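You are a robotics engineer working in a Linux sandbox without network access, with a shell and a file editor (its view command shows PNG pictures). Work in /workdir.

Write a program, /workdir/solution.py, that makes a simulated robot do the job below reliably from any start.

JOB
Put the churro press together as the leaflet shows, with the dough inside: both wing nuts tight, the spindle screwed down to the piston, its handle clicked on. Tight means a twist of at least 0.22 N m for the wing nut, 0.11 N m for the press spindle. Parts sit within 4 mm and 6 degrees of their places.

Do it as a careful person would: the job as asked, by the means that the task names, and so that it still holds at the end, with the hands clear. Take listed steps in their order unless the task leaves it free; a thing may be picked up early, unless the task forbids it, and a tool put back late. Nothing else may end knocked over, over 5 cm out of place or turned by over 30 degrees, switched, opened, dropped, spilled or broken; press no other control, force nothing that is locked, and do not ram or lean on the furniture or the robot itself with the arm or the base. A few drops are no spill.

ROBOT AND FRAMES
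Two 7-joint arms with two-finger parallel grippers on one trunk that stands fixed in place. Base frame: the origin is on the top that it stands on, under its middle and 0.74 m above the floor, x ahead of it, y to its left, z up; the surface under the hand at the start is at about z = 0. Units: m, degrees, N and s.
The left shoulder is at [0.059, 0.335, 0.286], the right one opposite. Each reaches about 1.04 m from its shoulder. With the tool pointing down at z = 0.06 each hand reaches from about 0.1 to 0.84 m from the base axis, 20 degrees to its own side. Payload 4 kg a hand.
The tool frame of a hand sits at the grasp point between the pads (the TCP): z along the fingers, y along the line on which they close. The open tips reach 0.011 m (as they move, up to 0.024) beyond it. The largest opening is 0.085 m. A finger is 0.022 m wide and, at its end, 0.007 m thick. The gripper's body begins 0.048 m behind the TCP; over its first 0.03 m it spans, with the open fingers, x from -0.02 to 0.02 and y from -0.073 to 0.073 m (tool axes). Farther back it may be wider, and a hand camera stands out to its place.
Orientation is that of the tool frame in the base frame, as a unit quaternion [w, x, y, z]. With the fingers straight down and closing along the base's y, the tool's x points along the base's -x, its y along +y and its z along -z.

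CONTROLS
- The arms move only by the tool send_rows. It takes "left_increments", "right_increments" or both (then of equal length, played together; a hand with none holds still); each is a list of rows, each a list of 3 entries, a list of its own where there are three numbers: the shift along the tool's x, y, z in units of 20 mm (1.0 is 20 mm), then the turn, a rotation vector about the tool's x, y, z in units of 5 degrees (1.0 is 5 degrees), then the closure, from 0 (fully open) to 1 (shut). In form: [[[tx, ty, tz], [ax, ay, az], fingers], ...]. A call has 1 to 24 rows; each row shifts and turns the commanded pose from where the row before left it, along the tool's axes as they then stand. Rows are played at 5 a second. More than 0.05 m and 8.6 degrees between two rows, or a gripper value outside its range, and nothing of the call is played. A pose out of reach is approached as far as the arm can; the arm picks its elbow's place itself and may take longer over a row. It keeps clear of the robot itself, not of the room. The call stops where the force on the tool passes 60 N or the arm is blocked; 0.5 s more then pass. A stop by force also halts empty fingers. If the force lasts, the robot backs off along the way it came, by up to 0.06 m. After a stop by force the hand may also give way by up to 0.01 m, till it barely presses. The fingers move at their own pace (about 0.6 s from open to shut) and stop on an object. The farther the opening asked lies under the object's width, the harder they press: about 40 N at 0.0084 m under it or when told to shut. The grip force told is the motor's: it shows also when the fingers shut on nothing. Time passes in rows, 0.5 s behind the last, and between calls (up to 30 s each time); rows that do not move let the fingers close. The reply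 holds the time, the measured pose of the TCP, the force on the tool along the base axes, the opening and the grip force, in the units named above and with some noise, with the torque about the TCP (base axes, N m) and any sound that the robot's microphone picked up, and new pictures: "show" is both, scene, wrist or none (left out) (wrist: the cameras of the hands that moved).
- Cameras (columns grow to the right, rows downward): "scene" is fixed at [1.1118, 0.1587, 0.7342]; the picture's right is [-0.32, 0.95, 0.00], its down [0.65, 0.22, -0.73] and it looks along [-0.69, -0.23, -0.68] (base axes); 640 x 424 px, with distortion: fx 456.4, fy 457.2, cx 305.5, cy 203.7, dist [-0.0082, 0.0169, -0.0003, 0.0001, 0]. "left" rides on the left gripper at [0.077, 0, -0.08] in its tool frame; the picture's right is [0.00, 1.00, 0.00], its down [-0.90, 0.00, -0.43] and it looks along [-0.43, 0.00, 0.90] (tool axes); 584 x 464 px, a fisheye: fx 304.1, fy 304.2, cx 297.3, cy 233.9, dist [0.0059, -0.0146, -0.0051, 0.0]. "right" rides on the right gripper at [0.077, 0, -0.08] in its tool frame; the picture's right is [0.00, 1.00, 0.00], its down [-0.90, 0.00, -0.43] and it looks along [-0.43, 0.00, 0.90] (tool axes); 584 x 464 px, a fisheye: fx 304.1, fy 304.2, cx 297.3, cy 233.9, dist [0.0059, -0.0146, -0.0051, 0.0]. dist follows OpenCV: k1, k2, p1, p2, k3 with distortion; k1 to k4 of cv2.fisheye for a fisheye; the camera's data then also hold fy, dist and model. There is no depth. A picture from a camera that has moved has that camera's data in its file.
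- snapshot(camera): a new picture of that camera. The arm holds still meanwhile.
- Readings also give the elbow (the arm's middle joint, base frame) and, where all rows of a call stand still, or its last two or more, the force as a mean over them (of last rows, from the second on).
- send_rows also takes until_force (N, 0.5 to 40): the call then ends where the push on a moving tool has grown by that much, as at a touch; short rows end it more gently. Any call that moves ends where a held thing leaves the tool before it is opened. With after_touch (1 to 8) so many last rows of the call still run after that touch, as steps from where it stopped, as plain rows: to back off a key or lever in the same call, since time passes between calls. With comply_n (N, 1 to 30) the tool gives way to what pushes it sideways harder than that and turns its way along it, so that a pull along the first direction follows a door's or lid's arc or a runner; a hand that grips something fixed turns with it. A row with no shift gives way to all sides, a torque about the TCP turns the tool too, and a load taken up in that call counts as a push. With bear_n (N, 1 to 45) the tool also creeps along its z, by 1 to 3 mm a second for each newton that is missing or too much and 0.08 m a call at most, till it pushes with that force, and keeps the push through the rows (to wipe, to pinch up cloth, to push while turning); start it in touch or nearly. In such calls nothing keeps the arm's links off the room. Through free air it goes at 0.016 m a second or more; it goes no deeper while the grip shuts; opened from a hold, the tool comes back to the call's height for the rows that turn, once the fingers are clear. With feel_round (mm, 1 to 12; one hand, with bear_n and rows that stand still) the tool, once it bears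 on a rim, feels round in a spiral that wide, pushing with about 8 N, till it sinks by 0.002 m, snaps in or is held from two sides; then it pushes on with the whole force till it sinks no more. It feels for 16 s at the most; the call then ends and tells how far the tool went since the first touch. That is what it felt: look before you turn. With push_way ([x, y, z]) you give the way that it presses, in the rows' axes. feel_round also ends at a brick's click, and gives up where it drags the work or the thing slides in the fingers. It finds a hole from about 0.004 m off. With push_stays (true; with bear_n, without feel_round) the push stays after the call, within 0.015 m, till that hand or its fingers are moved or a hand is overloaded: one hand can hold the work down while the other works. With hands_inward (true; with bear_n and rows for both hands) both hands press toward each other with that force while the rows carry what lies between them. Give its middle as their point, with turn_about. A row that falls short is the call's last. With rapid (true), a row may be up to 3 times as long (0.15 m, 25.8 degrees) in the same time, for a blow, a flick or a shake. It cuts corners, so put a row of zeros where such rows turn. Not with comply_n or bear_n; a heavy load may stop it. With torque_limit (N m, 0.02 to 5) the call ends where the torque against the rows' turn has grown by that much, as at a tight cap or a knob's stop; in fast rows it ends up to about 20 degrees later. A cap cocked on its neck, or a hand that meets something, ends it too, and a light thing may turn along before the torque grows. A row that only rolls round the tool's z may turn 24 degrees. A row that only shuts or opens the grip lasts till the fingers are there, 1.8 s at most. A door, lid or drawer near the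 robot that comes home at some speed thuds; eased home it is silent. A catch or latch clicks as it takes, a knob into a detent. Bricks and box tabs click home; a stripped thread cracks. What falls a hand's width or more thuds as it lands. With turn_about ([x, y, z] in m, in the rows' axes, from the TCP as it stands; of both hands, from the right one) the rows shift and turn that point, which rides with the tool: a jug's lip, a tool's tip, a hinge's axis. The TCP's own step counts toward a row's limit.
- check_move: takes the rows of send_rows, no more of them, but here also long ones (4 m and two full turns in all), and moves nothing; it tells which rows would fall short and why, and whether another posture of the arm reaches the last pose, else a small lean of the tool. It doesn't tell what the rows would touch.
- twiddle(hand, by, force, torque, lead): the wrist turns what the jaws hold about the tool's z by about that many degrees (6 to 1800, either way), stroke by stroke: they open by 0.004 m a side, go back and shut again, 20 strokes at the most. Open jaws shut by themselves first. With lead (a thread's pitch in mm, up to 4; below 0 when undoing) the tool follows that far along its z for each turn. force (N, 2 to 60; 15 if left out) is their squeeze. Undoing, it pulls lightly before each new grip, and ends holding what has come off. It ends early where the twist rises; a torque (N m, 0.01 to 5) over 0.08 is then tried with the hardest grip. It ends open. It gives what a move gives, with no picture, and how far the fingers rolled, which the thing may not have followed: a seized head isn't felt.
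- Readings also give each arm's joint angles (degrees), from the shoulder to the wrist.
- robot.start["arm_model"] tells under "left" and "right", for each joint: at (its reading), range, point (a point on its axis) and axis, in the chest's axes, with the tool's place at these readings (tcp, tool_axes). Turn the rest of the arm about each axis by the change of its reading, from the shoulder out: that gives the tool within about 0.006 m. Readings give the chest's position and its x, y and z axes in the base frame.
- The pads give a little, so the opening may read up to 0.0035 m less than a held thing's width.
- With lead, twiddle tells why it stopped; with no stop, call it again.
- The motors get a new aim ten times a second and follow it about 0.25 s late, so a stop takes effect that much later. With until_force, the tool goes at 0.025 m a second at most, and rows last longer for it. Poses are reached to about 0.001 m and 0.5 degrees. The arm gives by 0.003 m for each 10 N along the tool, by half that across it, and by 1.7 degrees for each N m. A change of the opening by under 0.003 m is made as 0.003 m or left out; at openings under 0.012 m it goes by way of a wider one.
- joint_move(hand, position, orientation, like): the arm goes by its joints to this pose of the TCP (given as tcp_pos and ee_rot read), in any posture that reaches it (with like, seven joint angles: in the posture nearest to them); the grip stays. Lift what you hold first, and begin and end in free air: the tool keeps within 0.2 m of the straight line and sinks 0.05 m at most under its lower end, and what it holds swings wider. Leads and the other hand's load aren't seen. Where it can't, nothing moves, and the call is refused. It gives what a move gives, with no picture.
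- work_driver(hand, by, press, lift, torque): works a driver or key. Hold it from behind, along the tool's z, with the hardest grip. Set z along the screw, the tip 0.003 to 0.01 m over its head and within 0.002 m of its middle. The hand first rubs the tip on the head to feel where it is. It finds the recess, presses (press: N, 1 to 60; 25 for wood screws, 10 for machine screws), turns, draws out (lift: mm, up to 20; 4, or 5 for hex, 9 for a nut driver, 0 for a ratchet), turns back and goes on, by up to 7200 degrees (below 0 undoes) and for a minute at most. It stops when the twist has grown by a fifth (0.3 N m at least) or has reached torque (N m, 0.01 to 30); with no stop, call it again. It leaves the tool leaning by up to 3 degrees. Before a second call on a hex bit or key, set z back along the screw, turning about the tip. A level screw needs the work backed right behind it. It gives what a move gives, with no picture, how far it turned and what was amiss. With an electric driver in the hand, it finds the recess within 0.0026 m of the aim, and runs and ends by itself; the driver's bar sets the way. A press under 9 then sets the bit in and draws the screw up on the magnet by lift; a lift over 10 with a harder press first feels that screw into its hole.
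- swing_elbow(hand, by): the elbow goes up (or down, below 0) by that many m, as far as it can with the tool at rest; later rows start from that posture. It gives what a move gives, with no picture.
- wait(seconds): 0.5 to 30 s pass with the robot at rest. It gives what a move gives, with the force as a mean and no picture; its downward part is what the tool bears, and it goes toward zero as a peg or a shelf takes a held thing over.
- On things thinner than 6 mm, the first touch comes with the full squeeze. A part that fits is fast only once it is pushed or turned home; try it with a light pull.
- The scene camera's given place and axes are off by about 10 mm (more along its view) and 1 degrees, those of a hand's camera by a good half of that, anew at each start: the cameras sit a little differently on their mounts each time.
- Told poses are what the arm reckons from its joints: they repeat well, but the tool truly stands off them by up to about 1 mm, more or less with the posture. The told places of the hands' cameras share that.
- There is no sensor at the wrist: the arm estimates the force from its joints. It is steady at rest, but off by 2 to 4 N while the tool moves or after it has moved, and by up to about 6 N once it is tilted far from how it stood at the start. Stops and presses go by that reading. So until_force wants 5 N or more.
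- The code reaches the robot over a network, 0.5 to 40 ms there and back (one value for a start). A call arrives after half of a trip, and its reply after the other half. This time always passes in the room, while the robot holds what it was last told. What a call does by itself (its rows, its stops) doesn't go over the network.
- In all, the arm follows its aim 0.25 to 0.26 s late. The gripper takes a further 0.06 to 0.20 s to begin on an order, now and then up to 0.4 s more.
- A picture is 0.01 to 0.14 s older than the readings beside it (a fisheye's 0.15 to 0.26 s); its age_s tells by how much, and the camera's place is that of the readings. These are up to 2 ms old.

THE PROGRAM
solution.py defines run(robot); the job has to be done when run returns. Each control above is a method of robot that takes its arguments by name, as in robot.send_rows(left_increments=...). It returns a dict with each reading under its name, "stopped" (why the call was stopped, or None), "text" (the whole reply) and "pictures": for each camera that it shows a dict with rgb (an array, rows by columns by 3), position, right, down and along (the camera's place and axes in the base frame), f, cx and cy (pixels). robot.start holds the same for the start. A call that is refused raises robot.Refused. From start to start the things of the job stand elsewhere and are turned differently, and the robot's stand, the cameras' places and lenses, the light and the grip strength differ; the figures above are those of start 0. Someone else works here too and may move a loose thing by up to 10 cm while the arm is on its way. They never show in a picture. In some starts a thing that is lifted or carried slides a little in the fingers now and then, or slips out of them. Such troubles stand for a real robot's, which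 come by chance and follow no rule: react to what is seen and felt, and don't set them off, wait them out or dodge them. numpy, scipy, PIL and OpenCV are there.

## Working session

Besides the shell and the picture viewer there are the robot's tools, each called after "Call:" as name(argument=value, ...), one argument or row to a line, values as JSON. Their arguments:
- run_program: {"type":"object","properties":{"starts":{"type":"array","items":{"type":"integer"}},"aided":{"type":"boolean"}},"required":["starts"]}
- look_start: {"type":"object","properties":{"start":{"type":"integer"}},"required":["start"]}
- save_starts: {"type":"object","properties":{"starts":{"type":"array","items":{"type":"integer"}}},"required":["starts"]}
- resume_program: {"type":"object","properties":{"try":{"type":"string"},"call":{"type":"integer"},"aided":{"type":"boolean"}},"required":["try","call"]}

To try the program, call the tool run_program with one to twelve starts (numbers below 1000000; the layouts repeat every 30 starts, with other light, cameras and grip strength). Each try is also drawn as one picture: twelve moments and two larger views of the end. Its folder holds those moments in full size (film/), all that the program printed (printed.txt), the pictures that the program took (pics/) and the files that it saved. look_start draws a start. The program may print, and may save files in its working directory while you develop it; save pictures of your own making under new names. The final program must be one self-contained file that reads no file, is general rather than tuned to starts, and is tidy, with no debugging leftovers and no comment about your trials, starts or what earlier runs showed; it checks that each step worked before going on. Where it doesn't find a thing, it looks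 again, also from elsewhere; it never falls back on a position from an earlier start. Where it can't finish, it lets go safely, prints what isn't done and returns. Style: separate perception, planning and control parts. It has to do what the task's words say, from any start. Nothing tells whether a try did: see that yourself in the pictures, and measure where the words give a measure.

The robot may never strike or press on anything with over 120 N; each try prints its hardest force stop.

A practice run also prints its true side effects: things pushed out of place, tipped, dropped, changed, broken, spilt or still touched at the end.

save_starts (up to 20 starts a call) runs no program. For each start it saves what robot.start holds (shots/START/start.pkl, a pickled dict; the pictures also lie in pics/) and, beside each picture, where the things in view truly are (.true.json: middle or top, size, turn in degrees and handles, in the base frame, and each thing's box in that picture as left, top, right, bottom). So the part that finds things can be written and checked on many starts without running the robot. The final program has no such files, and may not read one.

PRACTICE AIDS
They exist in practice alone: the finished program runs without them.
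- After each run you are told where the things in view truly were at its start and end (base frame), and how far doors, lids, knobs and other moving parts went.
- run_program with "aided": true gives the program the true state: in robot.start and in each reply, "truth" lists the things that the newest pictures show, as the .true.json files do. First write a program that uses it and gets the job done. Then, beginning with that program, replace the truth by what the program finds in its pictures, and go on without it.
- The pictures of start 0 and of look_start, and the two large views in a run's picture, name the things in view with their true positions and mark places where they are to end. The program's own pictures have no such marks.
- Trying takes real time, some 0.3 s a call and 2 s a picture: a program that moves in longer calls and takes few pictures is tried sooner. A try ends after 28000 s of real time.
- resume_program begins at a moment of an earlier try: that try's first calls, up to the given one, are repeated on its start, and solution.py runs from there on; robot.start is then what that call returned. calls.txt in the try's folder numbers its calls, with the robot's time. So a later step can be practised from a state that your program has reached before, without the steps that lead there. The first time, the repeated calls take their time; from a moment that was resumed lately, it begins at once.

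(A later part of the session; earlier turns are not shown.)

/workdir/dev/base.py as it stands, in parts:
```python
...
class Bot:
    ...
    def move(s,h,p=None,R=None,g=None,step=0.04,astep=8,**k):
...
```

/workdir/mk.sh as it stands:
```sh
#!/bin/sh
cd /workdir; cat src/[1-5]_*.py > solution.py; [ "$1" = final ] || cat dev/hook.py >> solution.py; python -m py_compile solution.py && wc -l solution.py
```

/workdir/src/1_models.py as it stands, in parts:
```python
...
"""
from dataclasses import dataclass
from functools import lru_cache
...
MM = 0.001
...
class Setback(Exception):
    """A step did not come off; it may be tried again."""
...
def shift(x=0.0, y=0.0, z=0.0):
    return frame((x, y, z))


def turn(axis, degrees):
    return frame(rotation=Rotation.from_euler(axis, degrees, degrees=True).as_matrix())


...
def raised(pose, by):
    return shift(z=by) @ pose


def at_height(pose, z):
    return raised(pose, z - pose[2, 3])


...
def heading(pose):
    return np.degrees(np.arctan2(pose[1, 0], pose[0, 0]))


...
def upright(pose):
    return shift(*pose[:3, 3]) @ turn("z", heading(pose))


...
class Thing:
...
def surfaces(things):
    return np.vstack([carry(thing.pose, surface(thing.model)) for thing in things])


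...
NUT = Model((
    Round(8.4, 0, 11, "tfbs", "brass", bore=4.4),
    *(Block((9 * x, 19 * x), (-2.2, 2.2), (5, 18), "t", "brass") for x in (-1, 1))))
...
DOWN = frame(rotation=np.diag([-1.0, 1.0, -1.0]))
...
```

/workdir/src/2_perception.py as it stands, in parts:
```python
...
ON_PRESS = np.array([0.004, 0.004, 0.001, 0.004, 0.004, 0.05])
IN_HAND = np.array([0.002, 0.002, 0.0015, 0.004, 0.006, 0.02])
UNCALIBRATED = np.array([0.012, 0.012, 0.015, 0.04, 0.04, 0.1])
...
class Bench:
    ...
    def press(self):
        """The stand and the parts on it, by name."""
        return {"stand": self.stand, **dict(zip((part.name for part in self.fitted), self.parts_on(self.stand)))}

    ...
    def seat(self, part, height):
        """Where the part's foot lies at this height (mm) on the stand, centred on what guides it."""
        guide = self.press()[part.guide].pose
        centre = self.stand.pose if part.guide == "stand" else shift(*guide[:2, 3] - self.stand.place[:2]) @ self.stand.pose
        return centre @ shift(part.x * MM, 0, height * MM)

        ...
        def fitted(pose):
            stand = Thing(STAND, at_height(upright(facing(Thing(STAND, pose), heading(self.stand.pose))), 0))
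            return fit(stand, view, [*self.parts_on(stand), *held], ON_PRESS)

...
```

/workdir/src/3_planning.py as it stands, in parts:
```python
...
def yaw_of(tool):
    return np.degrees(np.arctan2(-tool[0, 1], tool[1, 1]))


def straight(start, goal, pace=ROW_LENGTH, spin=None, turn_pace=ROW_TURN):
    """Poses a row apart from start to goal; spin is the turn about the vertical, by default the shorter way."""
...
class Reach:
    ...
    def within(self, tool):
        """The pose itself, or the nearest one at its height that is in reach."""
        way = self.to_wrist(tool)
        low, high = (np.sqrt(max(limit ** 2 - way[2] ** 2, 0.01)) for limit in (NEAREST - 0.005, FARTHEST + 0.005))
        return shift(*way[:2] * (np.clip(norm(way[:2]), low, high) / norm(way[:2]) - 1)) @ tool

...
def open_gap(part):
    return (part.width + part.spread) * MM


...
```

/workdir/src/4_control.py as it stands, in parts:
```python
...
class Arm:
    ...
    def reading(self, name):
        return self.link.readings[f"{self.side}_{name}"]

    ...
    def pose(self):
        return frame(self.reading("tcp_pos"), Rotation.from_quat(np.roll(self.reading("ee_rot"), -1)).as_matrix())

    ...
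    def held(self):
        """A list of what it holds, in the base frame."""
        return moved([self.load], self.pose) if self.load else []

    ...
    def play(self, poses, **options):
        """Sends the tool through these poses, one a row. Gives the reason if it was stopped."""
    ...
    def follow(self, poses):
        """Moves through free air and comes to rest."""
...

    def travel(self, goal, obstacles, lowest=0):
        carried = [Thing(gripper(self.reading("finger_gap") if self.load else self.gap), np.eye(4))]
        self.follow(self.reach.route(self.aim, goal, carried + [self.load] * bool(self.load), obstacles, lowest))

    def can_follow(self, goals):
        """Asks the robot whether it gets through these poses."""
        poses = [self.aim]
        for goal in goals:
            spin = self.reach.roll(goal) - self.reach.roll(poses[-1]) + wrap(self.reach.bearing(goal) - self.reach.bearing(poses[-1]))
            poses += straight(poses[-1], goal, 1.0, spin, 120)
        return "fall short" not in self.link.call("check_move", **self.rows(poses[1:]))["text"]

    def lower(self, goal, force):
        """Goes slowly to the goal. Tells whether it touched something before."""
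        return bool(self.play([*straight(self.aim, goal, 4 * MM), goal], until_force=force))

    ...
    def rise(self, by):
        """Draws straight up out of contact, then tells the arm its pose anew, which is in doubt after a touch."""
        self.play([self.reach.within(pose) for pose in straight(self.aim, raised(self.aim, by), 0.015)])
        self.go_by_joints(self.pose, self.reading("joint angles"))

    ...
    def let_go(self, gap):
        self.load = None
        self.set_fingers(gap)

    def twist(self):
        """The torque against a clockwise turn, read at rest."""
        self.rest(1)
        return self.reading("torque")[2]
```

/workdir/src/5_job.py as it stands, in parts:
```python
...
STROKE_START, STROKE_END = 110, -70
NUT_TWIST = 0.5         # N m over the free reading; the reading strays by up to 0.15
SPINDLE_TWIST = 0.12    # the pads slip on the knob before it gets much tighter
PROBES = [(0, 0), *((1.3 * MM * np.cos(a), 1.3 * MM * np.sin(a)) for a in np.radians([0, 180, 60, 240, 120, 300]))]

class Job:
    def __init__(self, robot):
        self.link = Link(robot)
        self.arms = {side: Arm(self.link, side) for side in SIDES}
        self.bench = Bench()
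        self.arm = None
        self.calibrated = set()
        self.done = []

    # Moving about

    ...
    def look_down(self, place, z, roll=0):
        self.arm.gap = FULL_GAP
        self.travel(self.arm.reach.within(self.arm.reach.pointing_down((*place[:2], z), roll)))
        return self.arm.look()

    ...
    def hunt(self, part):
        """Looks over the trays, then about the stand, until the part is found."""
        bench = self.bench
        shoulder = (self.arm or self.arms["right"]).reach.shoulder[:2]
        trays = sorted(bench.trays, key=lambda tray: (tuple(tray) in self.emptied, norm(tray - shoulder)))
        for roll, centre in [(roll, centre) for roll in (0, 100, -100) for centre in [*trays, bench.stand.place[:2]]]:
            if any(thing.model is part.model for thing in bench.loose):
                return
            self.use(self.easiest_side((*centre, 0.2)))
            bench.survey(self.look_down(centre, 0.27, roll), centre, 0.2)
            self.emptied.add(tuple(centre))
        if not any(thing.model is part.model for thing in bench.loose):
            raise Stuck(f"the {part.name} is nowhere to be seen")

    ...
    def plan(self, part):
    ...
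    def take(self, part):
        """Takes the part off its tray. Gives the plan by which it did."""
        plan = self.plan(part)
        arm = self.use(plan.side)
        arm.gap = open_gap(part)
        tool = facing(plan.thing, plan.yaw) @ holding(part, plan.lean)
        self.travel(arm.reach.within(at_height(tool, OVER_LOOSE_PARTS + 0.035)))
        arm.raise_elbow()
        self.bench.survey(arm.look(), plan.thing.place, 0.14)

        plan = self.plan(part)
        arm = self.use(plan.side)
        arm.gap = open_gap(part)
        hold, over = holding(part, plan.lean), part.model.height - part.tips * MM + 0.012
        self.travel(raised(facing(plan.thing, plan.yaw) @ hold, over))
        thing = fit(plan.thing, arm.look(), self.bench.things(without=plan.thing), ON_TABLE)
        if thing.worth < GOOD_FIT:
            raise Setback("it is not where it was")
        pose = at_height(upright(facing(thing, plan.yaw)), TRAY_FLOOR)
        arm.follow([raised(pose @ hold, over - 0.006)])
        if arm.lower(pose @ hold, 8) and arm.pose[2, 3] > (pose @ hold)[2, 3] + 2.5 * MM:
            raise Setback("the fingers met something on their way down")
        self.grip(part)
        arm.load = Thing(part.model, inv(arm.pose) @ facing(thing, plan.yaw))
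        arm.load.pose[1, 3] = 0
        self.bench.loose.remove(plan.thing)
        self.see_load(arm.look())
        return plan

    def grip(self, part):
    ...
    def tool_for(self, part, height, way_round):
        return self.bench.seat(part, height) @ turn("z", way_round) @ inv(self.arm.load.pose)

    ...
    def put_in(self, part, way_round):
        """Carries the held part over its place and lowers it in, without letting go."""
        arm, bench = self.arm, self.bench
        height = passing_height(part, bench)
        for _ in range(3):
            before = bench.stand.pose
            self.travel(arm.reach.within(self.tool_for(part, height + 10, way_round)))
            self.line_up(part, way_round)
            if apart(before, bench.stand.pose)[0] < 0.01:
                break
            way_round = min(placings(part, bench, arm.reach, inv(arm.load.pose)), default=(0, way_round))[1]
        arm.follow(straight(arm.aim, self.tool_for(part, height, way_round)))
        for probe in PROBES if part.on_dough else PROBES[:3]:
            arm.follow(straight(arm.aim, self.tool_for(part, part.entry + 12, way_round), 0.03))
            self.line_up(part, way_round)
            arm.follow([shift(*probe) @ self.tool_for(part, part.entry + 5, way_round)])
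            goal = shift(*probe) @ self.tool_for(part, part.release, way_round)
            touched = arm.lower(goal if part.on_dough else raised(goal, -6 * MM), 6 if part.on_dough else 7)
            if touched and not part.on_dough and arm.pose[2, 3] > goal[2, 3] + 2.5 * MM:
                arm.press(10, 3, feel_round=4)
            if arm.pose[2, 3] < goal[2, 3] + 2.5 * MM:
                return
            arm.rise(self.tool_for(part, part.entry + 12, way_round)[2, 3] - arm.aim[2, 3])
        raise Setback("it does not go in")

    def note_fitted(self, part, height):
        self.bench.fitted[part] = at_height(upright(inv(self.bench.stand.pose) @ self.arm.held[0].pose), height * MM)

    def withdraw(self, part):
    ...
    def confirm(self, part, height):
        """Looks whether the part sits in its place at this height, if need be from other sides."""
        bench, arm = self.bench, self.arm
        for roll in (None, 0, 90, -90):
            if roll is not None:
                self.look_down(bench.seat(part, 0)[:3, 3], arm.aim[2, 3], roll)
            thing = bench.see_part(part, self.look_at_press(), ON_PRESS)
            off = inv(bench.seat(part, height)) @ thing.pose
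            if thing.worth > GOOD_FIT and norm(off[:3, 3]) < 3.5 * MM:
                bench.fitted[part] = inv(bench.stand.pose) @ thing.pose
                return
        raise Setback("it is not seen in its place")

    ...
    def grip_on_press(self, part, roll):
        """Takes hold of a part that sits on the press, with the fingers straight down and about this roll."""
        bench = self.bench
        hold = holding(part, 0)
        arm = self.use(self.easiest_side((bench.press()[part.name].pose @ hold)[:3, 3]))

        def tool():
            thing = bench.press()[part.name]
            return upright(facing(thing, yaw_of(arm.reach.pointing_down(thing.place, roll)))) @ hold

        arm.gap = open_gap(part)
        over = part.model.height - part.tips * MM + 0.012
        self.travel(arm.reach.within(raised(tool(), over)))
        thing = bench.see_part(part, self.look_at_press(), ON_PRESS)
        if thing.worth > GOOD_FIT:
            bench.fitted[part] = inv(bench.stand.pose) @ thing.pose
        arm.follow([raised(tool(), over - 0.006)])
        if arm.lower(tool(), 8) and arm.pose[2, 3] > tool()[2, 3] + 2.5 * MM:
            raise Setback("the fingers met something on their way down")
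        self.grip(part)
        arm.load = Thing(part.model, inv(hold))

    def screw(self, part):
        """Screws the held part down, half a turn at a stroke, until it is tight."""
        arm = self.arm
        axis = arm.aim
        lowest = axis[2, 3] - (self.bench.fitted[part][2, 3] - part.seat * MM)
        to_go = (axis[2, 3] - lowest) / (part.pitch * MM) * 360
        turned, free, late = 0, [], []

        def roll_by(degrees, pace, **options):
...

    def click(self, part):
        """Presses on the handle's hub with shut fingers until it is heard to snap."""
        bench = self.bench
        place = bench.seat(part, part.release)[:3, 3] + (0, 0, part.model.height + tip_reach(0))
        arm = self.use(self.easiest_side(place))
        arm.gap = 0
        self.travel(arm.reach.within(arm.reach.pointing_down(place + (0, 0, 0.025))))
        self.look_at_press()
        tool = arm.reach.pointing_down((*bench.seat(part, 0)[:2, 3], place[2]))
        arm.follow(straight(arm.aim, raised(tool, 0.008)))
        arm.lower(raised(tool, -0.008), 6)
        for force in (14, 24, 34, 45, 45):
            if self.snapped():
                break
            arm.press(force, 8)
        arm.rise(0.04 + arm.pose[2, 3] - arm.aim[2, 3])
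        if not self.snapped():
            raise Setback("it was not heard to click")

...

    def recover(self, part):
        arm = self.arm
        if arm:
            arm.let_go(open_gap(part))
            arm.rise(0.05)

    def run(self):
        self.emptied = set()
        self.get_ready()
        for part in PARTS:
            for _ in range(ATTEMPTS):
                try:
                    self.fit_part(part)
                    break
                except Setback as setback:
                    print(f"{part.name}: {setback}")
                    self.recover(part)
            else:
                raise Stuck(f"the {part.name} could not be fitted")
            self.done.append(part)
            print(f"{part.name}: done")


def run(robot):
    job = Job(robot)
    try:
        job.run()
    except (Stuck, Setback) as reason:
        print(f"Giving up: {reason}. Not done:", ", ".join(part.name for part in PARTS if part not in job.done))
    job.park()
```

```bash
cd /workdir; cat dev/e7.py; tail -n 12 runs/012_start3/printed.txt | cut -c1-400; tail -n 3 runs/012_start3/calls.txt; tail -n 2 runs/020_start16/calls.txt; cat dev/e8.py | head -30; tail -n 30 runs/013_start3/printed.txt | cut -c1-200
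```

```text
def run(robot):
    b=Bot(robot); h='left'; b.g[h]=1
    def st(tag,name='wing nut'):
        b.say(h,tag)
        for t in robot.snapshot(camera=h)['truth']:
            if t['name']==name and t['centre'][2]>0.1: print('      ',t['centre'],'rel',np.round((t['centre']-b.pose(h)[0])*1e3,1),t['yaw'],t['tilt'],t['foot_top_z'])
            if 'stand' in t['name']: print('      stand',t['centre'],t['yaw'])
    b.rows(h,[[[0,0,0.0003/0.02/4],[0,0,4.5],1]]*8,torque_limit=0.3); st('turn'); extra(b)
    for k in range(3):
        grip(b,h,clo(0.05)); st('open')
        b.rows(h,[[[0,0,0],[0,0,-4.5],clo(0.05)]]*16)
        grip(b,h,1); st('regrip')
        b.rows(h,[[[0,0,0.00125/0.02/16],[0,0,4.5],1]]*16,torque_limit=0.3); st('turn'); extra(b)
    b.last=robot.twiddle(hand=h,by=360,force=15,torque=0.3,lead=1.25); st('twiddle'); extra(b)
       [0.536, 0.09, 0.206] rel [ -0.8   0.  -15.9] 9.0 0 [0.196, 0.216]
regrip left [0.5366, 0.09, 0.2221] [0.0, -0.046, 0.999, -0.002] F [-0.2, 1.8, 1.8] T [-0.19, -0.19, 0.05] gap 0.0167 38.2 J [63.2, 58.6, 89.8, 76.7, -59.5, 96.8, -170.0] None
      stand [0.541, 0.035, 0.103] 96.0
       [0.536, 0.09, 0.206] rel [ -0.6   0.  -16.1] 9.0 0 [0.196, 0.216]
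turn left [0.5368, 0.09, 0.2206] [-0.001, -0.043, 0.999, -0.003] F [-1.0, -0.2, 3.1] T [-0.07, -0.04, -0.06] gap 0.0167 37.6 J [-5.9, 55.9, -78.0, 73.5, 53.9, 89.4, 111.3] None
      stand [0.541, 0.035, 0.103] 96.0
       [0.536, 0.09, 0.205] rel [ -0.8   0.  -15.6] 14.0 0 [0.195, 0.215]
   | left joints allow a turn about the tool's z of: [70.0, -360.0]
twiddle left [0.5367, 0.0898, 0.219] [-0.001, -0.045, 0.999, 0.003] F [-1.4, -0.2, -0.2] T [-0.1, -0.26, 0.23] gap 0.026 0.1 J [-0.1, 45.3, -54.8, 73.5, 36.3, 79.2, 121.9] None
      stand [0.541, 0.035, 0.103] 96.0
       [0.536, 0.09, 0.205] rel [ -0.7   0.2 -14. ] -17.0 0 [0.195, 0.215]
   | fingers rolled: 360.0 | strokes: 3
152 180.4 s snapshot
153 211.4 s twiddle
154 211.4 s snapshot
27 41.3 s send_rows
28 41.3 s snapshot
def run(robot):
    b=Bot(robot); h='left'; b.g[h]=1
    def st(tag,name='wing nut'):
        b.say(h,tag)
        for t in robot.snapshot(camera=h)['truth']:
            if t['name']==name and t['centre'][2]>0.1: print('      ',t['centre'],'rel',np.round((t['centre']-b.pose(h)[0])*1e3,1),t['yaw'],t['tilt'],t['foot_top_z'],end='')
            if 'stand' in t['name']: print('      stand',t['centre'],t['yaw'],end='')
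        print()
    def yaw():
        R=b.pose(h)[1]; return round(np.degrees(np.arctan2(-R[1,0],-R[0,0])),1)
    back=10+180/22.5
    grip(b,h,clo(0.05)); b.rows(h,[[[0,0,0],[0,0,-4.5],clo(0.05)]]*8+[[[0,0,0],[0,0,-1.8],clo(0.05)]]); 
    for k in range(8):
        grip(b,h,1); b.say(h,'regrip')
        b.rows(h,[[[0,0,0.00125/0.02/16],[0,0,4.5],1]]*8,torque_limit=0.15); st(f'turn {yaw()}'); extra(b)
        if b.last['stopped']: break
        grip(b,h,clo(0.05)); b.rows(h,[[[0,0,0],[0,0,-4.5],clo(0.05)]]*8)
    for k in range(14):
        b.rows(h,[[[0,0,0],[0,0,0.4],1]]*2+[Z+[1]]*2); st(f'step {yaw()}'); extra(b)
        if abs(b.last['left_torque'][2])>1.2: break
    grip(b,h,clo(0.05)); st('open')
   | left joints allow a turn about the tool's z of: [220.0, -210.0]
step 160.0 left [0.5365, 0.09, 0.2191] [0.0, 0.985, -0.174, -0.002] F [0.8, 1.9, -1.0] T [-0.37, -0.05, 0.03] gap 0.0167 37.8 J [51.5, 39.6, 46.6, 76.2, -28.5, 76.2, 15.1] None
      stand [0.541, 0.035, 0.103] 96.0       [0.536, 0.09, 0.204] rel [ -0.5   0.  -15.1] 158.0 0 [0.194, 0.214]
   | left joints allow a turn about the tool's z of: [220.0, -210.0]
step 156.0 left [0.5364, 0.09, 0.2191] [0.001, 0.978, -0.208, -0.002] F [0.7, 1.0, -1.4] T [-0.17, -0.05, 0.07] gap 0.0167 37.5 J [51.0, 39.3, 45.5, 76.1, -27.8, 76.0, 18.5] None
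      stand [0.541, 0.035, 0.103] 96.0       [0.536, 0.09, 0.204] rel [ -0.4   0.  -15.1] 154.0 0 [0.194, 0.214]
   | left joints allow a turn about the tool's z of: [220.0, -220.0]
step 152.0 left [0.5364, 0.09, 0.2191] [0.0, 0.97, -0.242, -0.002] F [0.9, 2.3, -1.0] T [-0.3, -0.06, 0.05] gap 0.0167 38.0 J [50.5, 39.0, 44.3, 76.1, -27.0, 75.7, 22.0] None
      stand [0.541, 0.035, 0.103] 96.0       [0.536, 0.09, 0.204] rel [ -0.4   0.  -15.1] 150.0 0 [0.194, 0.214]
   | left joints allow a turn about the tool's z of: [210.0, -220.0]
step 147.8 left [0.5364, 0.09, 0.2191] [0.0, 0.961, -0.277, -0.002] F [-0.2, 1.1, -1.4] T [-0.13, -0.15, 0.13] gap 0.0167 37.8 J [50.6, 39.0, 44.5, 76.1, -27.1, 75.7, 26.3] None
      stand [0.541, 0.035, 0.103] 96.0       [0.536, 0.09, 0.204] rel [ -0.4   0.  -15.1] 146.0 0 [0.194, 0.214]
   | left joints allow a turn about the tool's z of: [210.0, -220.0]
step 143.6 left [0.5364, 0.09, 0.2191] [0.0, 0.95, -0.312, -0.002] F [-0.8, 1.2, -0.4] T [-0.27, -0.16, 0.19] gap 0.0167 37.6 J [50.1, 38.7, 43.3, 76.1, -26.3, 75.4, 29.7] None
      stand [0.541, 0.035, 0.103] 96.0       [0.536, 0.09, 0.204] rel [ -0.4   0.  -15.1] 142.0 0 [0.194, 0.214]
   | left joints allow a turn about the tool's z of: [200.0, -230.0]
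step 140.1 left [0.5364, 0.09, 0.2191] [-0.001, 0.94, -0.341, -0.002] F [-0.5, 1.7, -0.1] T [-0.27, -0.11, 0.16] gap 0.0167 37.3 J [49.6, 38.5, 42.3, 76.1, -25.6, 75.2, 32.9] None
      stand [0.541, 0.035, 0.103] 96.0       [0.536, 0.09, 0.204] rel [ -0.4   0.  -15.1] 138.0 0 [0.194, 0.214]
   | left joints allow a turn about the tool's z of: [200.0, -230.0]
step 135.8 left [0.5364, 0.0899, 0.219] [-0.001, 0.927, -0.376, -0.001] F [-0.1, 1.8, -0.3] T [-0.32, -0.09, 0.14] gap 0.0167 37.8 J [49.0, 38.2, 41.1, 76.0, -24.8, 74.9, 36.5] None
      stand [0.541, 0.035, 0.103] 96.0       [0.536, 0.09, 0.204] rel [ -0.4   0.1 -15. ] 134.0 0 [0.194, 0.214]
   | left joints allow a turn about the tool's z of: [200.0, -240.0]
step 131.8 left [0.5364, 0.0899, 0.219] [-0.001, 0.913, -0.408, -0.002] F [-1.2, 0.8, 0.0] T [-0.24, -0.2, 0.18] gap 0.0167 38.0 J [48.5, 38.0, 40.0, 76.0, -24.1, 74.7, 39.9] None
      stand [0.541, 0.035, 0.103] 96.0       [0.536, 0.09, 0.204] rel [ -0.4   0.1 -15. ] 130.0 0 [0.194, 0.214]
   | left joints allow a turn about the tool's z of: [190.0, -240.0]
step 128.0 left [0.5364, 0.0899, 0.219] [-0.001, 0.899, -0.438, -0.002] F [0.0, 1.5, 0.1] T [-0.22, -0.14, 0.11] gap 0.0167 37.7 J [47.9, 37.7, 38.9, 76.0, -23.4, 74.4, 43.3] None
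      stand [0.541, 0.035, 0.103] 96.0       [0.536, 0.09, 0.204] rel [ -0.4   0.1 -15. ] 126.0 0 [0.194, 0.214]
   | left joints allow a turn about the tool's z of: [190.0, -240.0]
open left [0.5364, 0.0899, 0.219] [-0.001, 0.899, -0.438, -0.002] F [0.1, 1.4, 0.1] T [-0.22, -0.13, 0.09] gap 0.0499 0.1 J [47.9, 37.7, 38.9, 76.0, -23.4, 74.4, 43.3] None
      stand [0.541, 0.035, 0.103] 96.0       [0.536, 0.09, 0.204] rel [ -0.4   0.1 -15. ] 126.0 0 [0.194, 0.214]
```

```bash
cd /workdir; awk '/^133 /,/^147 /' runs/021*/log.txt | grep -v search | cut -c1-230; awk '/^252 /,/^255 /' runs/021*/log.txt | cut -c1-230; awk '/^262 /,/^274 /' runs/021*/log.txt | grep -v search| cut -c1-230
```

```text
133 t213 L travel.follow.play 7  p[624.9, 218.7, 58.4] y86 J7 79 J3 -5 e0.56 F[1.2, 0.3, -2.6] T0.17 g40.7/0.1  
134 snapshot left take.look
      fit fit_part.take nut q0.80 at[625.6, 219.3, 3.4] h88.1 tilt0.0 moved[0.9, -0.2, -0.5] err[1.6, 0.3] z-0.6 yaw0.1 ttilt0
135 t214 L take.follow.play 3  p[625.6, 219.9, 52.1] y88 J7 78 J3 -4 e0.55 F[0.2, 0.6, -1.6] T0.11 g40.7/0.1  
136 t216 L take.lower.play 7 until_force=8 p[625.6, 218.8, 30.9] y88 J7 79 J3 -3 e0.54 F[-0.4, 1.7, 0.7] T0.23 g40.7/0.1  
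137 t217 L grip.set_fingers.play 1  p[625.6, 218.8, 30.7] y88 J7 79 J3 -3 e0.54 F[-0.3, 1.6, 0.7] T0.23 g16.7/38.1  
138 snapshot left take.look
      fit take.see_load nut q0.84 at[627.2, 219.6, 2.7] h88.0 tilt0.1 moved[0.3, -1.4, -0.6] err[1.2, 0.6] z-1.3 yaw0.0 ttilt0
      fit take.see_load nut q0.84 at[626.9, 220.0, 1.9] h88.3 tilt1.6 moved[0.8, -1.1, -1.4] err[1.1, 1.1] z-2.1 yaw0.3 ttilt0
139 t220 L travel.follow.play 16  p[546.3, -21.9, 257.5] y140 J7 7 J3 7 e0.59 F[0.4, -0.8, -0.8] T-0.02 g16.7/38.0  
140 snapshot left look_at_press.look
      fit see_stand.fitted stand q0.89 at[543.6, 35.2, -0.2] h-85.4 tilt0.1 moved[-0.3, 0.8, -0.2] err[2.6, 0.3] z-0.2 yaw-1.4 ttilt0
      fit line_up.see_load nut q0.84 at[546.8, -21.4, 229.5] h140.1 tilt0.2 moved[-0.8, 0.9, -0.1] err[0.8, 0.6] z-1.5 yaw0.1 ttilt0
      fit line_up.see_load nut q0.80 at[546.5, -21.2, 229.4] h139.2 tilt1.0 moved[-0.5, 1.0, -0.2] err[0.6, 0.6] z-1.6 yaw-0.8 ttilt0
141 t222 L put_in.follow.play 3  p[547.3, -19.6, 247.6] y139 J7 8 J3 7 e0.59 F[0.0, -0.1, 0.5] T0.16 g16.7/38.0  
142 t223 L put_in.follow.play 3  p[547.6, -19.8, 244.1] y139 J7 8 J3 7 e0.59 F[-1.1, 1.2, 1.3] T0.18 g16.7/37.8  
143 snapshot left look_at_press.look
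      fit see_stand.fitted stand q0.89 at[543.3, 35.2, -0.2] h-85.4 tilt0.0 moved[-0.0, -0.3, -0.2] err[2.4, 0.2] z-0.2 yaw-1.4 ttilt0
      fit line_up.see_load nut q0.87 at[547.9, -19.1, 216.0] h140.2 tilt0.1 moved[0.3, -0.0, -0.0] err[-0.1, 0.9] z-1.0 yaw1.2 ttilt0
      fit line_up.see_load nut q0.87 at[547.4, -18.9, 215.6] h140.5 tilt0.9 moved[0.7, 0.2, -0.4] err[-0.5, 1.1] z-1.4 yaw1.5 ttilt0
144 t224 L put_in.follow.play 3  p[547.6, -19.8, 237.8] y139 J7 8 J3 7 e0.59 F[-0.3, 1.1, 0.0] T0.12 g16.7/37.6  
145 t226 L put_in.lower.play 6 until_force=7 p[547.3, -20.1, 229.9] y139 J7 8 J3 6 e0.59 F[-0.4, 1.9, 0.1] T0.22 g16.7/37.9 stopped in row 5 (left hand): the force on the tool changed by as much as was asked; the commanded pose no
146 t227 L screw.roll_by.play 3 torque_limit=0.35 p[548.1, -19.9, 230.5] y74 J7 52 J3 -45 e0.56 F[-0.6, 1.2, 0.0] T0.14 g16.7/37.8  
147 t228 L twist.rest.play 1  p[548.0, -19.9, 230.3] y74 J7 52 J3 -45 e0.56 F[-0.6, 1.3, 0.0] T0.15 g16.7/37.7  
252 t390 L withdraw.rise.play 3  p[547.6, -20.0, 254.9] y-177 J7 -20 J3 50 e0.56 F[-0.8, 0.6, -0.7] T-0.06 g40.5/0.0  
253 t391 L withdraw.rise.go_by_joints joint_move  p[547.8, -19.9, 254.6] y-177 J7 -20 J3 48 e0.57 F[-0.2, 0.6, -0.4] T-0.03 g40.5/0.0  
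254 snapshot left look_at_press.look
      fit see_stand.fitted stand q0.88 at[544.6, 35.6, 0.6] h-85.1 tilt0.1 moved[-0.3, 1.3, 0.6] err[2.5, 0.5] z0.6 yaw-1.1 ttilt0
      fit confirm.see_part nut q0.62 at[548.5, -19.1, 192.2] h-174.5 tilt0.1 moved[-0.3, 0.3, -0.5] err[1.4, 0.9] z0.2 yaw-26.5 ttilt0
>>>> first wing nut: done
      PLAN second wing nut left lean 0 yaw 268 way 210 cost 1.2 at [630. 319.   3.]
255 t396 L travel.follow.play 17  p[629.2, 319.2, 149.3] y-92 J7 -57 J3 62 e0.53 F[-2.2, -2.2, -0.2] T0.09 g40.5/0.0  
262 t405 L grip.set_fingers.play 1  p[628.3, 317.7, 30.5] y-93 J7 -81 J3 9 e0.54 F[0.5, -0.7, 1.1] T0.08 g16.7/37.2  
263 snapshot left take.look
      fit take.see_load nut q0.81 at[629.3, 318.0, 4.5] h-93.2 tilt0.0 moved[-0.7, 1.1, 1.1] err[1.3, -1.0] z0.5 yaw-2.2 ttilt0
      fit take.see_load nut q0.80 at[629.4, 318.6, 5.5] h-93.3 tilt0.5 moved[-1.4, 1.2, 2.1] err[1.4, -0.3] z1.5 yaw-2.3 ttilt0
264 t410 L travel.follow.play 24  p[540.1, 91.2, 261.4] y125 J7 19 J3 -23 e0.63 F[-1.8, 1.5, -1.2] T0.09 g16.7/38.3  
265 t412 L travel.follow.play 3  p[540.1, 91.4, 261.5] y125 J7 19 J3 -23 e0.63 F[-1.8, 1.5, -1.3] T0.1 g16.7/37.2  
266 snapshot left look_at_press.look
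      fit see_stand.fitted stand q0.91 at[542.2, 34.6, -0.1] h-84.8 tilt0.2 moved[0.8, -2.5, -0.1] err[0.2, -0.1] z-0.1 yaw-0.8 ttilt0
      fit line_up.see_load nut q0.84 at[541.2, 91.0, 234.3] h125.1 tilt0.2 moved[-0.7, -1.6, -1.2] err[0.2, 0.9] z-0.7 yaw-1.9 ttilt0
      fit line_up.see_load nut q0.89 at[540.9, 91.6, 233.6] h127.4 tilt1.3 moved[-0.0, -1.8, -1.9] err[-0.1, 1.4] z-1.4 yaw0.4 ttilt0
267 t413 L put_in.follow.play 3  p[536.1, 90.7, 251.9] y125 J7 18 J3 -23 e0.63 F[-1.0, 0.4, 0.3] T0.12 g16.7/37.9  
268 t414 L put_in.follow.play 3  p[535.7, 90.5, 243.4] y125 J7 18 J3 -23 e0.63 F[-1.6, 0.3, 0.1] T0.17 g16.7/37.9  
269 snapshot left look_at_press.look
      fit see_stand.fitted stand q0.88 at[542.2, 34.5, -0.2] h-84.9 tilt0.1 moved[0.1, 0.0, -0.2] err[0.3, -0.4] z-0.2 yaw-0.9 ttilt0
      fit line_up.see_load nut q0.85 at[536.9, 90.4, 216.1] h125.3 tilt0.3 moved[0.2, -0.3, -0.1] err[0.9, 0.4] z-0.9 yaw-1.7 ttilt0
      fit line_up.see_load nut q0.86 at[536.7, 90.8, 215.8] h125.0 tilt1.8 moved[0.7, -0.3, -0.3] err[0.8, 0.6] z-1.2 yaw-2.0 ttilt0
270 t415 L put_in.follow.play 3  p[536.2, 89.1, 237.1] y125 J7 18 J3 -23 e0.63 F[-1.7, 2.3, 0.3] T0.12 g16.7/37.9  
271 t417 L put_in.lower.play 6 until_force=7 p[535.9, 90.4, 225.7] y125 J7 18 J3 -23 e0.63 F[-1.7, 1.4, 0.4] T0.09 g16.7/37.8 stopped in row 6 (left hand): the force on the tool changed by as much as was asked; the commanded pose 
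272 t418 L screw.roll_by.play 2 torque_limit=0.35 p[536.5, 90.7, 225.5] y83 J7 44 J3 -57 e0.58 F[-0.7, -0.1, -0.3] T0.28 g16.7/37.4  
273 t418 L twist.rest.play 1  p[536.5, 90.7, 225.5] y83 J7 43 J3 -57 e0.59 F[-0.9, 0.3, -0.1] T0.25 g16.7/37.8  
274 t420 L let_go.set_fingers.play 1  p[536.6, 90.6, 225.5] y83 J7 44 J3 -57 e0.58 F[-0.4, 0.8, -0.7] T0.2 g50.8/0.1  
```

```bash
cd /workdir; python - <<'EOF'
import re
p='src/5_job.py'; s=open(p).read()
def rep(a,b,n=1):
    global s
    assert s.count(a)>=1,a
    s=s.replace(a,b)
rep('''NUT_TWIST = 0.5         # N m over the free reading; the reading strays by up to 0.15
SPINDLE_TWIST = 0.12    # the pads slip on the knob before it gets much tighter
''','''SEATED_TWIST = 0.35     # N m; the readings stray by up to 0.15
NUT_TWIST = 0.48
SPINDLE_TWIST = 0.14    # the pads slip on the knob before it gets much tighter
WING_PLAY = 28          # degrees by which the pads slip round a nut's hub before they meet its wings
''')
rep('''        self.calibrated = set()
''','''        self.calibrated = set()
        self.searched = set()
        self.taken_from = None
''')
rep('self.emptied.add','self.searched.add'); rep('in self.emptied','in self.searched'); rep('        self.emptied = set()\n','')
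rep('arm.follow([raised(pose @ hold, over - 0.006)])','arm.move(raised(pose @ hold, over - 0.006))')
rep('arm.follow([raised(tool(), over - 0.006)])','arm.move(raised(tool(), over - 0.006))')
rep('arm.follow([shift(*probe) @ self.tool_for(part, part.entry + 5, way_round)])','arm.move(shift(*probe) @ self.tool_for(part, part.entry + 5, way_round))')
rep('arm.follow(straight(arm.aim, self.tool_for(part, height, way_round)))\n        for probe','arm.move(self.tool_for(part, height, way_round))\n        for probe')
rep('arm.follow(straight(arm.aim, self.tool_for(part, part.entry + 12, way_round), 0.03))','arm.move(self.tool_for(part, part.entry + 12, way_round))')
rep('arm.follow(straight(arm.aim, raised(tool, 0.008)))','arm.move(raised(tool, 0.008))')
rep('goal[2, 3] + 2.5 * MM:\n                arm.press','goal[2, 3] + 2 * MM:\n                arm.press')
rep('if arm.pose[2, 3] < goal[2, 3] + 2.5 * MM:','if arm.pose[2, 3] < goal[2, 3] + 2 * MM:')
rep('''        self.bench.loose.remove(plan.thing)
''','''        self.bench.loose.remove(plan.thing)
        self.taken_from = pose
''')
a=s.index('    def screw(self, part):'); b=s.index('    def click(self, part):')
s=s[:a]+'''    def roll(self, degrees, pace, z=None, **options):
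        """Turns the tool clockwise about its upright axis. Tells whether it was stopped."""
        aim = self.arm.aim
        goal = shift(*self.axis, aim[2, 3] if z is None else z) @ turn("z", yaw_of(aim) - degrees) @ DOWN
        return bool(self.arm.play(straight(aim, goal, spin=-degrees, turn_pace=pace), **options))

    def screw(self, part):
        """Screws the held part down, half a turn at a stroke, until it is tight."""
        arm, bench = self.arm, self.bench
        self.axis = arm.aim[:2, 3]
        start = bench.fitted[part][2, 3]
        grip_height = arm.aim[2, 3] - start
        to_go = (start / MM - part.seat) / part.pitch * 360
        turned, free = 0, []

        def height(degrees):
            return max(part.seat * MM, start - degrees / 360 * part.pitch * MM)

        while turned < to_go + 900:
            before = arm.reach.roll(arm.aim)
            if before < STROKE_END + 3:
                load = arm.load
                arm.let_go(open_gap(part) + 0.01 * (part.model is NUT))
                self.roll(-180, 23)
                self.grip(part)
                arm.load = load
                continue
            stroke = before - STROKE_END
            stopped = self.roll(stroke, 23 if turned + stroke < to_go - 200 else 12, grip_height + height(turned + stroke),
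                                torque_limit=SEATED_TWIST)
            turned += before - arm.reach.roll(arm.aim)
            self.note_fitted(part, height(turned) / MM)
            if not stopped:
                free.append(arm.reading("torque")[2])
            elif (self.tighten_nut if part.model is NUT else self.tighten_spindle)(np.median(free or [0.08])):
                return
        raise Setback("it does not get tight")

    def tighten_nut(self, free):
        """Turns on in small steps till the pads drive the wings hard enough. Tells whether they did."""
        arm = self.arm
        for step in (8, 8, *[3] * 13):
            self.roll(step, 8)
            if arm.twist() - free > NUT_TWIST:
                arm.load = Thing(NUT, turn("z", -WING_PLAY) @ arm.load.pose)
                return True
        return False

    def tighten_spindle(self, free):
        """Turns on with the pads slipping on the knob. Tells whether that took a twist."""
        twists = []
        for _ in range(4):
            self.roll(12, 6)
            twists.append(self.arm.twist() - free)
        return np.mean(twists) > SPINDLE_TWIST

'''+s[b:]
a=s.index('    def recover(self, part):'); b=s.index('    def run(self):')
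s=s[:a]+'''    def put_back(self, part):
        """Sets the held part down where it was taken."""
        arm = self.arm
        tool = self.taken_from @ inv(arm.load.pose)
        self.travel(arm.reach.within(raised(tool, 0.015)))
        arm.lower(raised(tool, -0.008 * (not part.squeeze)), 6)

    def recover(self, part):
        """Frees the hand after a setback and sees whether the part is still on the press."""
        arm, bench = self.arm, self.bench
        if arm and arm.load and part not in bench.fitted and arm.reading("finger_gap") > (part.width - 6) * MM:
            with suppress(Setback):
                arm.rise(0.02)
                self.put_back(part)
        if arm:
            arm.let_go(max(open_gap(part), arm.reading("finger_gap")))
            arm.rise(0.05)
        if part in bench.fitted:
            try:
                self.confirm(part, bench.fitted[part][2, 3] / MM)
            except Setback:
                del bench.fitted[part]

'''+s[b:]
rep('''            if roll is not None:
                self.look_down(bench.seat(part, 0)[:3, 3], arm.aim[2, 3], roll)''','''            if roll is not None:
                self.look_down(bench.seat(part, 0)[:3, 3], surfaces(bench.press().values())[:, 2].max() + 0.045, roll)''')
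rep('''        bench, arm = self.bench, self.arm
        for roll in (None''','''        bench = self.bench
        for roll in (None''')
open(p,'w').write(s)

p='src/4_control.py'; s=open(p).read()
rep('''    def travel(self, goal''','''    def move(self, goal):
        self.follow(straight(self.aim, goal, 0.03))

    def travel(self, goal''')
a=s.index('    def can_follow'); b=s.index('    def lower(')
s=s[:a]+s[b:]
open(p,'w').write(s)

p='src/2_perception.py'; s=open(p).read()
rep('IN_HAND = np.array([0.002, 0.002, 0.0015,','IN_HAND = np.array([0.002, 0.002, 0.0004,')
open(p,'w').write(s)
p='src/1_models.py'; s=open(p).read()
rep('from dataclasses','from contextlib import suppress\nfrom dataclasses')
open(p,'w').write(s)
EOF
./mk.sh; grep -n "fit confirm" runs/021*/log.txt | cut -c1-200 | head -20; grep -n "load" src/5_job.py | head -40
```

```text
1477 solution.py
67:      fit confirm.see_part nozzle q0.89 at[542.7, 35.7, 62.7] h-130.0 tilt0.0 moved[-0.2, -0.1, -0.1] err[0.6, -0.3] z-0.3 yaw0.0 ttilt0
106:      fit confirm.see_part barrel q0.95 at[543.3, 35.7, 67.7] h-115.3 tilt0.1 moved[0.0, 0.1, 0.5] err[1.3, -0.3] z0.7 yaw0.0 ttilt0
146:      fit confirm.see_part dough q0.83 at[542.9, 34.5, 82.4] h-115.4 tilt0.1 moved[1.4, -0.0, -0.7] err[1.8, 0.5] z-0.6 yaw0.0 ttilt0
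184:      fit confirm.see_part piston q0.91 at[542.6, 35.5, 127.8] h-100.3 tilt0.1 moved[0.0, -0.1, -0.0] err[0.6, -0.5] z-0.2 yaw0.0 ttilt0
251:      fit confirm.see_part crossbar q0.88 at[541.8, 34.6, 178.4] h94.8 tilt0.1 moved[0.1, -0.2, 0.5] err[1.8, -0.4] z0.4 yaw-1.2 ttilt0
395:      fit confirm.see_part nut q0.62 at[548.5, -19.1, 192.2] h-174.5 tilt0.1 moved[-0.3, 0.3, -0.5] err[1.4, 0.9] z0.2 yaw-26.5 ttilt0
530:      fit confirm.see_part nut q0.55 at[536.6, 88.6, 191.7] h-121.5 tilt0.2 moved[1.3, 1.8, -0.0] err[0.6, -1.3] z-0.3 yaw-30.5 ttilt0
172:        arm.load = Thing(part.model, inv(arm.pose) @ facing(thing, plan.yaw))
173:        arm.load.pose[1, 3] = 0
176:        self.see_load(arm.look())
189:    def see_load(self, view):
197:            arm.load = Thing(thing.model, inv(arm.pose) @ thing.pose, thing.worth)
203:        return self.bench.seat(part, height) @ turn("z", way_round) @ inv(self.arm.load.pose)
208:        self.see_load(view)
225:            way_round = min(placings(part, bench, arm.reach, inv(arm.load.pose)), default=(0, way_round))[1]
285:        arm.load = Thing(part.model, inv(hold))
308:                load = arm.load
312:                arm.load = load
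331:                arm.load = Thing(NUT, turn("z", -WING_PLAY) @ arm.load.pose)
378:            if not self.arm.load:
393:        tool = self.taken_from @ inv(arm.load.pose)
400:        if arm and arm.load and part not in bench.fitted and arm.reading("finger_gap") > (part.width - 6) * MM:
```

```bash
cd /workdir; python - <<'EOF'
p='src/5_job.py'; s=open(p).read()
def rep(a,b,n=1):
    global s
    assert s.count(a)>=1,a
    s=s.replace(a,b)
rep('''        self.bench.fitted[part] = at_height(upright(inv(self.bench.stand.pose) @ self.arm.held[0].pose), height * MM)
''','''        stand = self.bench.stand.pose
        way_round = heading(self.arm.held[0].pose) - heading(stand)
        self.bench.fitted[part] = inv(stand) @ self.bench.seat(part, height) @ turn("z", way_round)
''')
rep('''        turned, free = 0, []

''','''        turned, free, binds = 0, [], 0
        tighten = self.tighten_nut if part.model is NUT else self.tighten_spindle

''')
rep('while turned < to_go + 900:','while turned < to_go + 900 and binds < 4:')
rep('''            if not stopped:
                free.append(arm.reading("torque")[2])
            elif (self.tighten_nut if part.model is NUT else self.tighten_spindle)(np.median(free or [0.08])):
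                return
''','''            binds += stopped
            if not stopped:
                free.append(arm.reading("torque")[2])
            elif height(turned) < (part.seat + 2.5) * MM and tighten(np.median(free or [0.08])):
                return
''')
rep('''        self.taken_from = None
''','''        self.taken_from = None
        self.axis = None
''')
open(p,'w').write(s)
EOF
./mk.sh
```

```text
1482 solution.py
```

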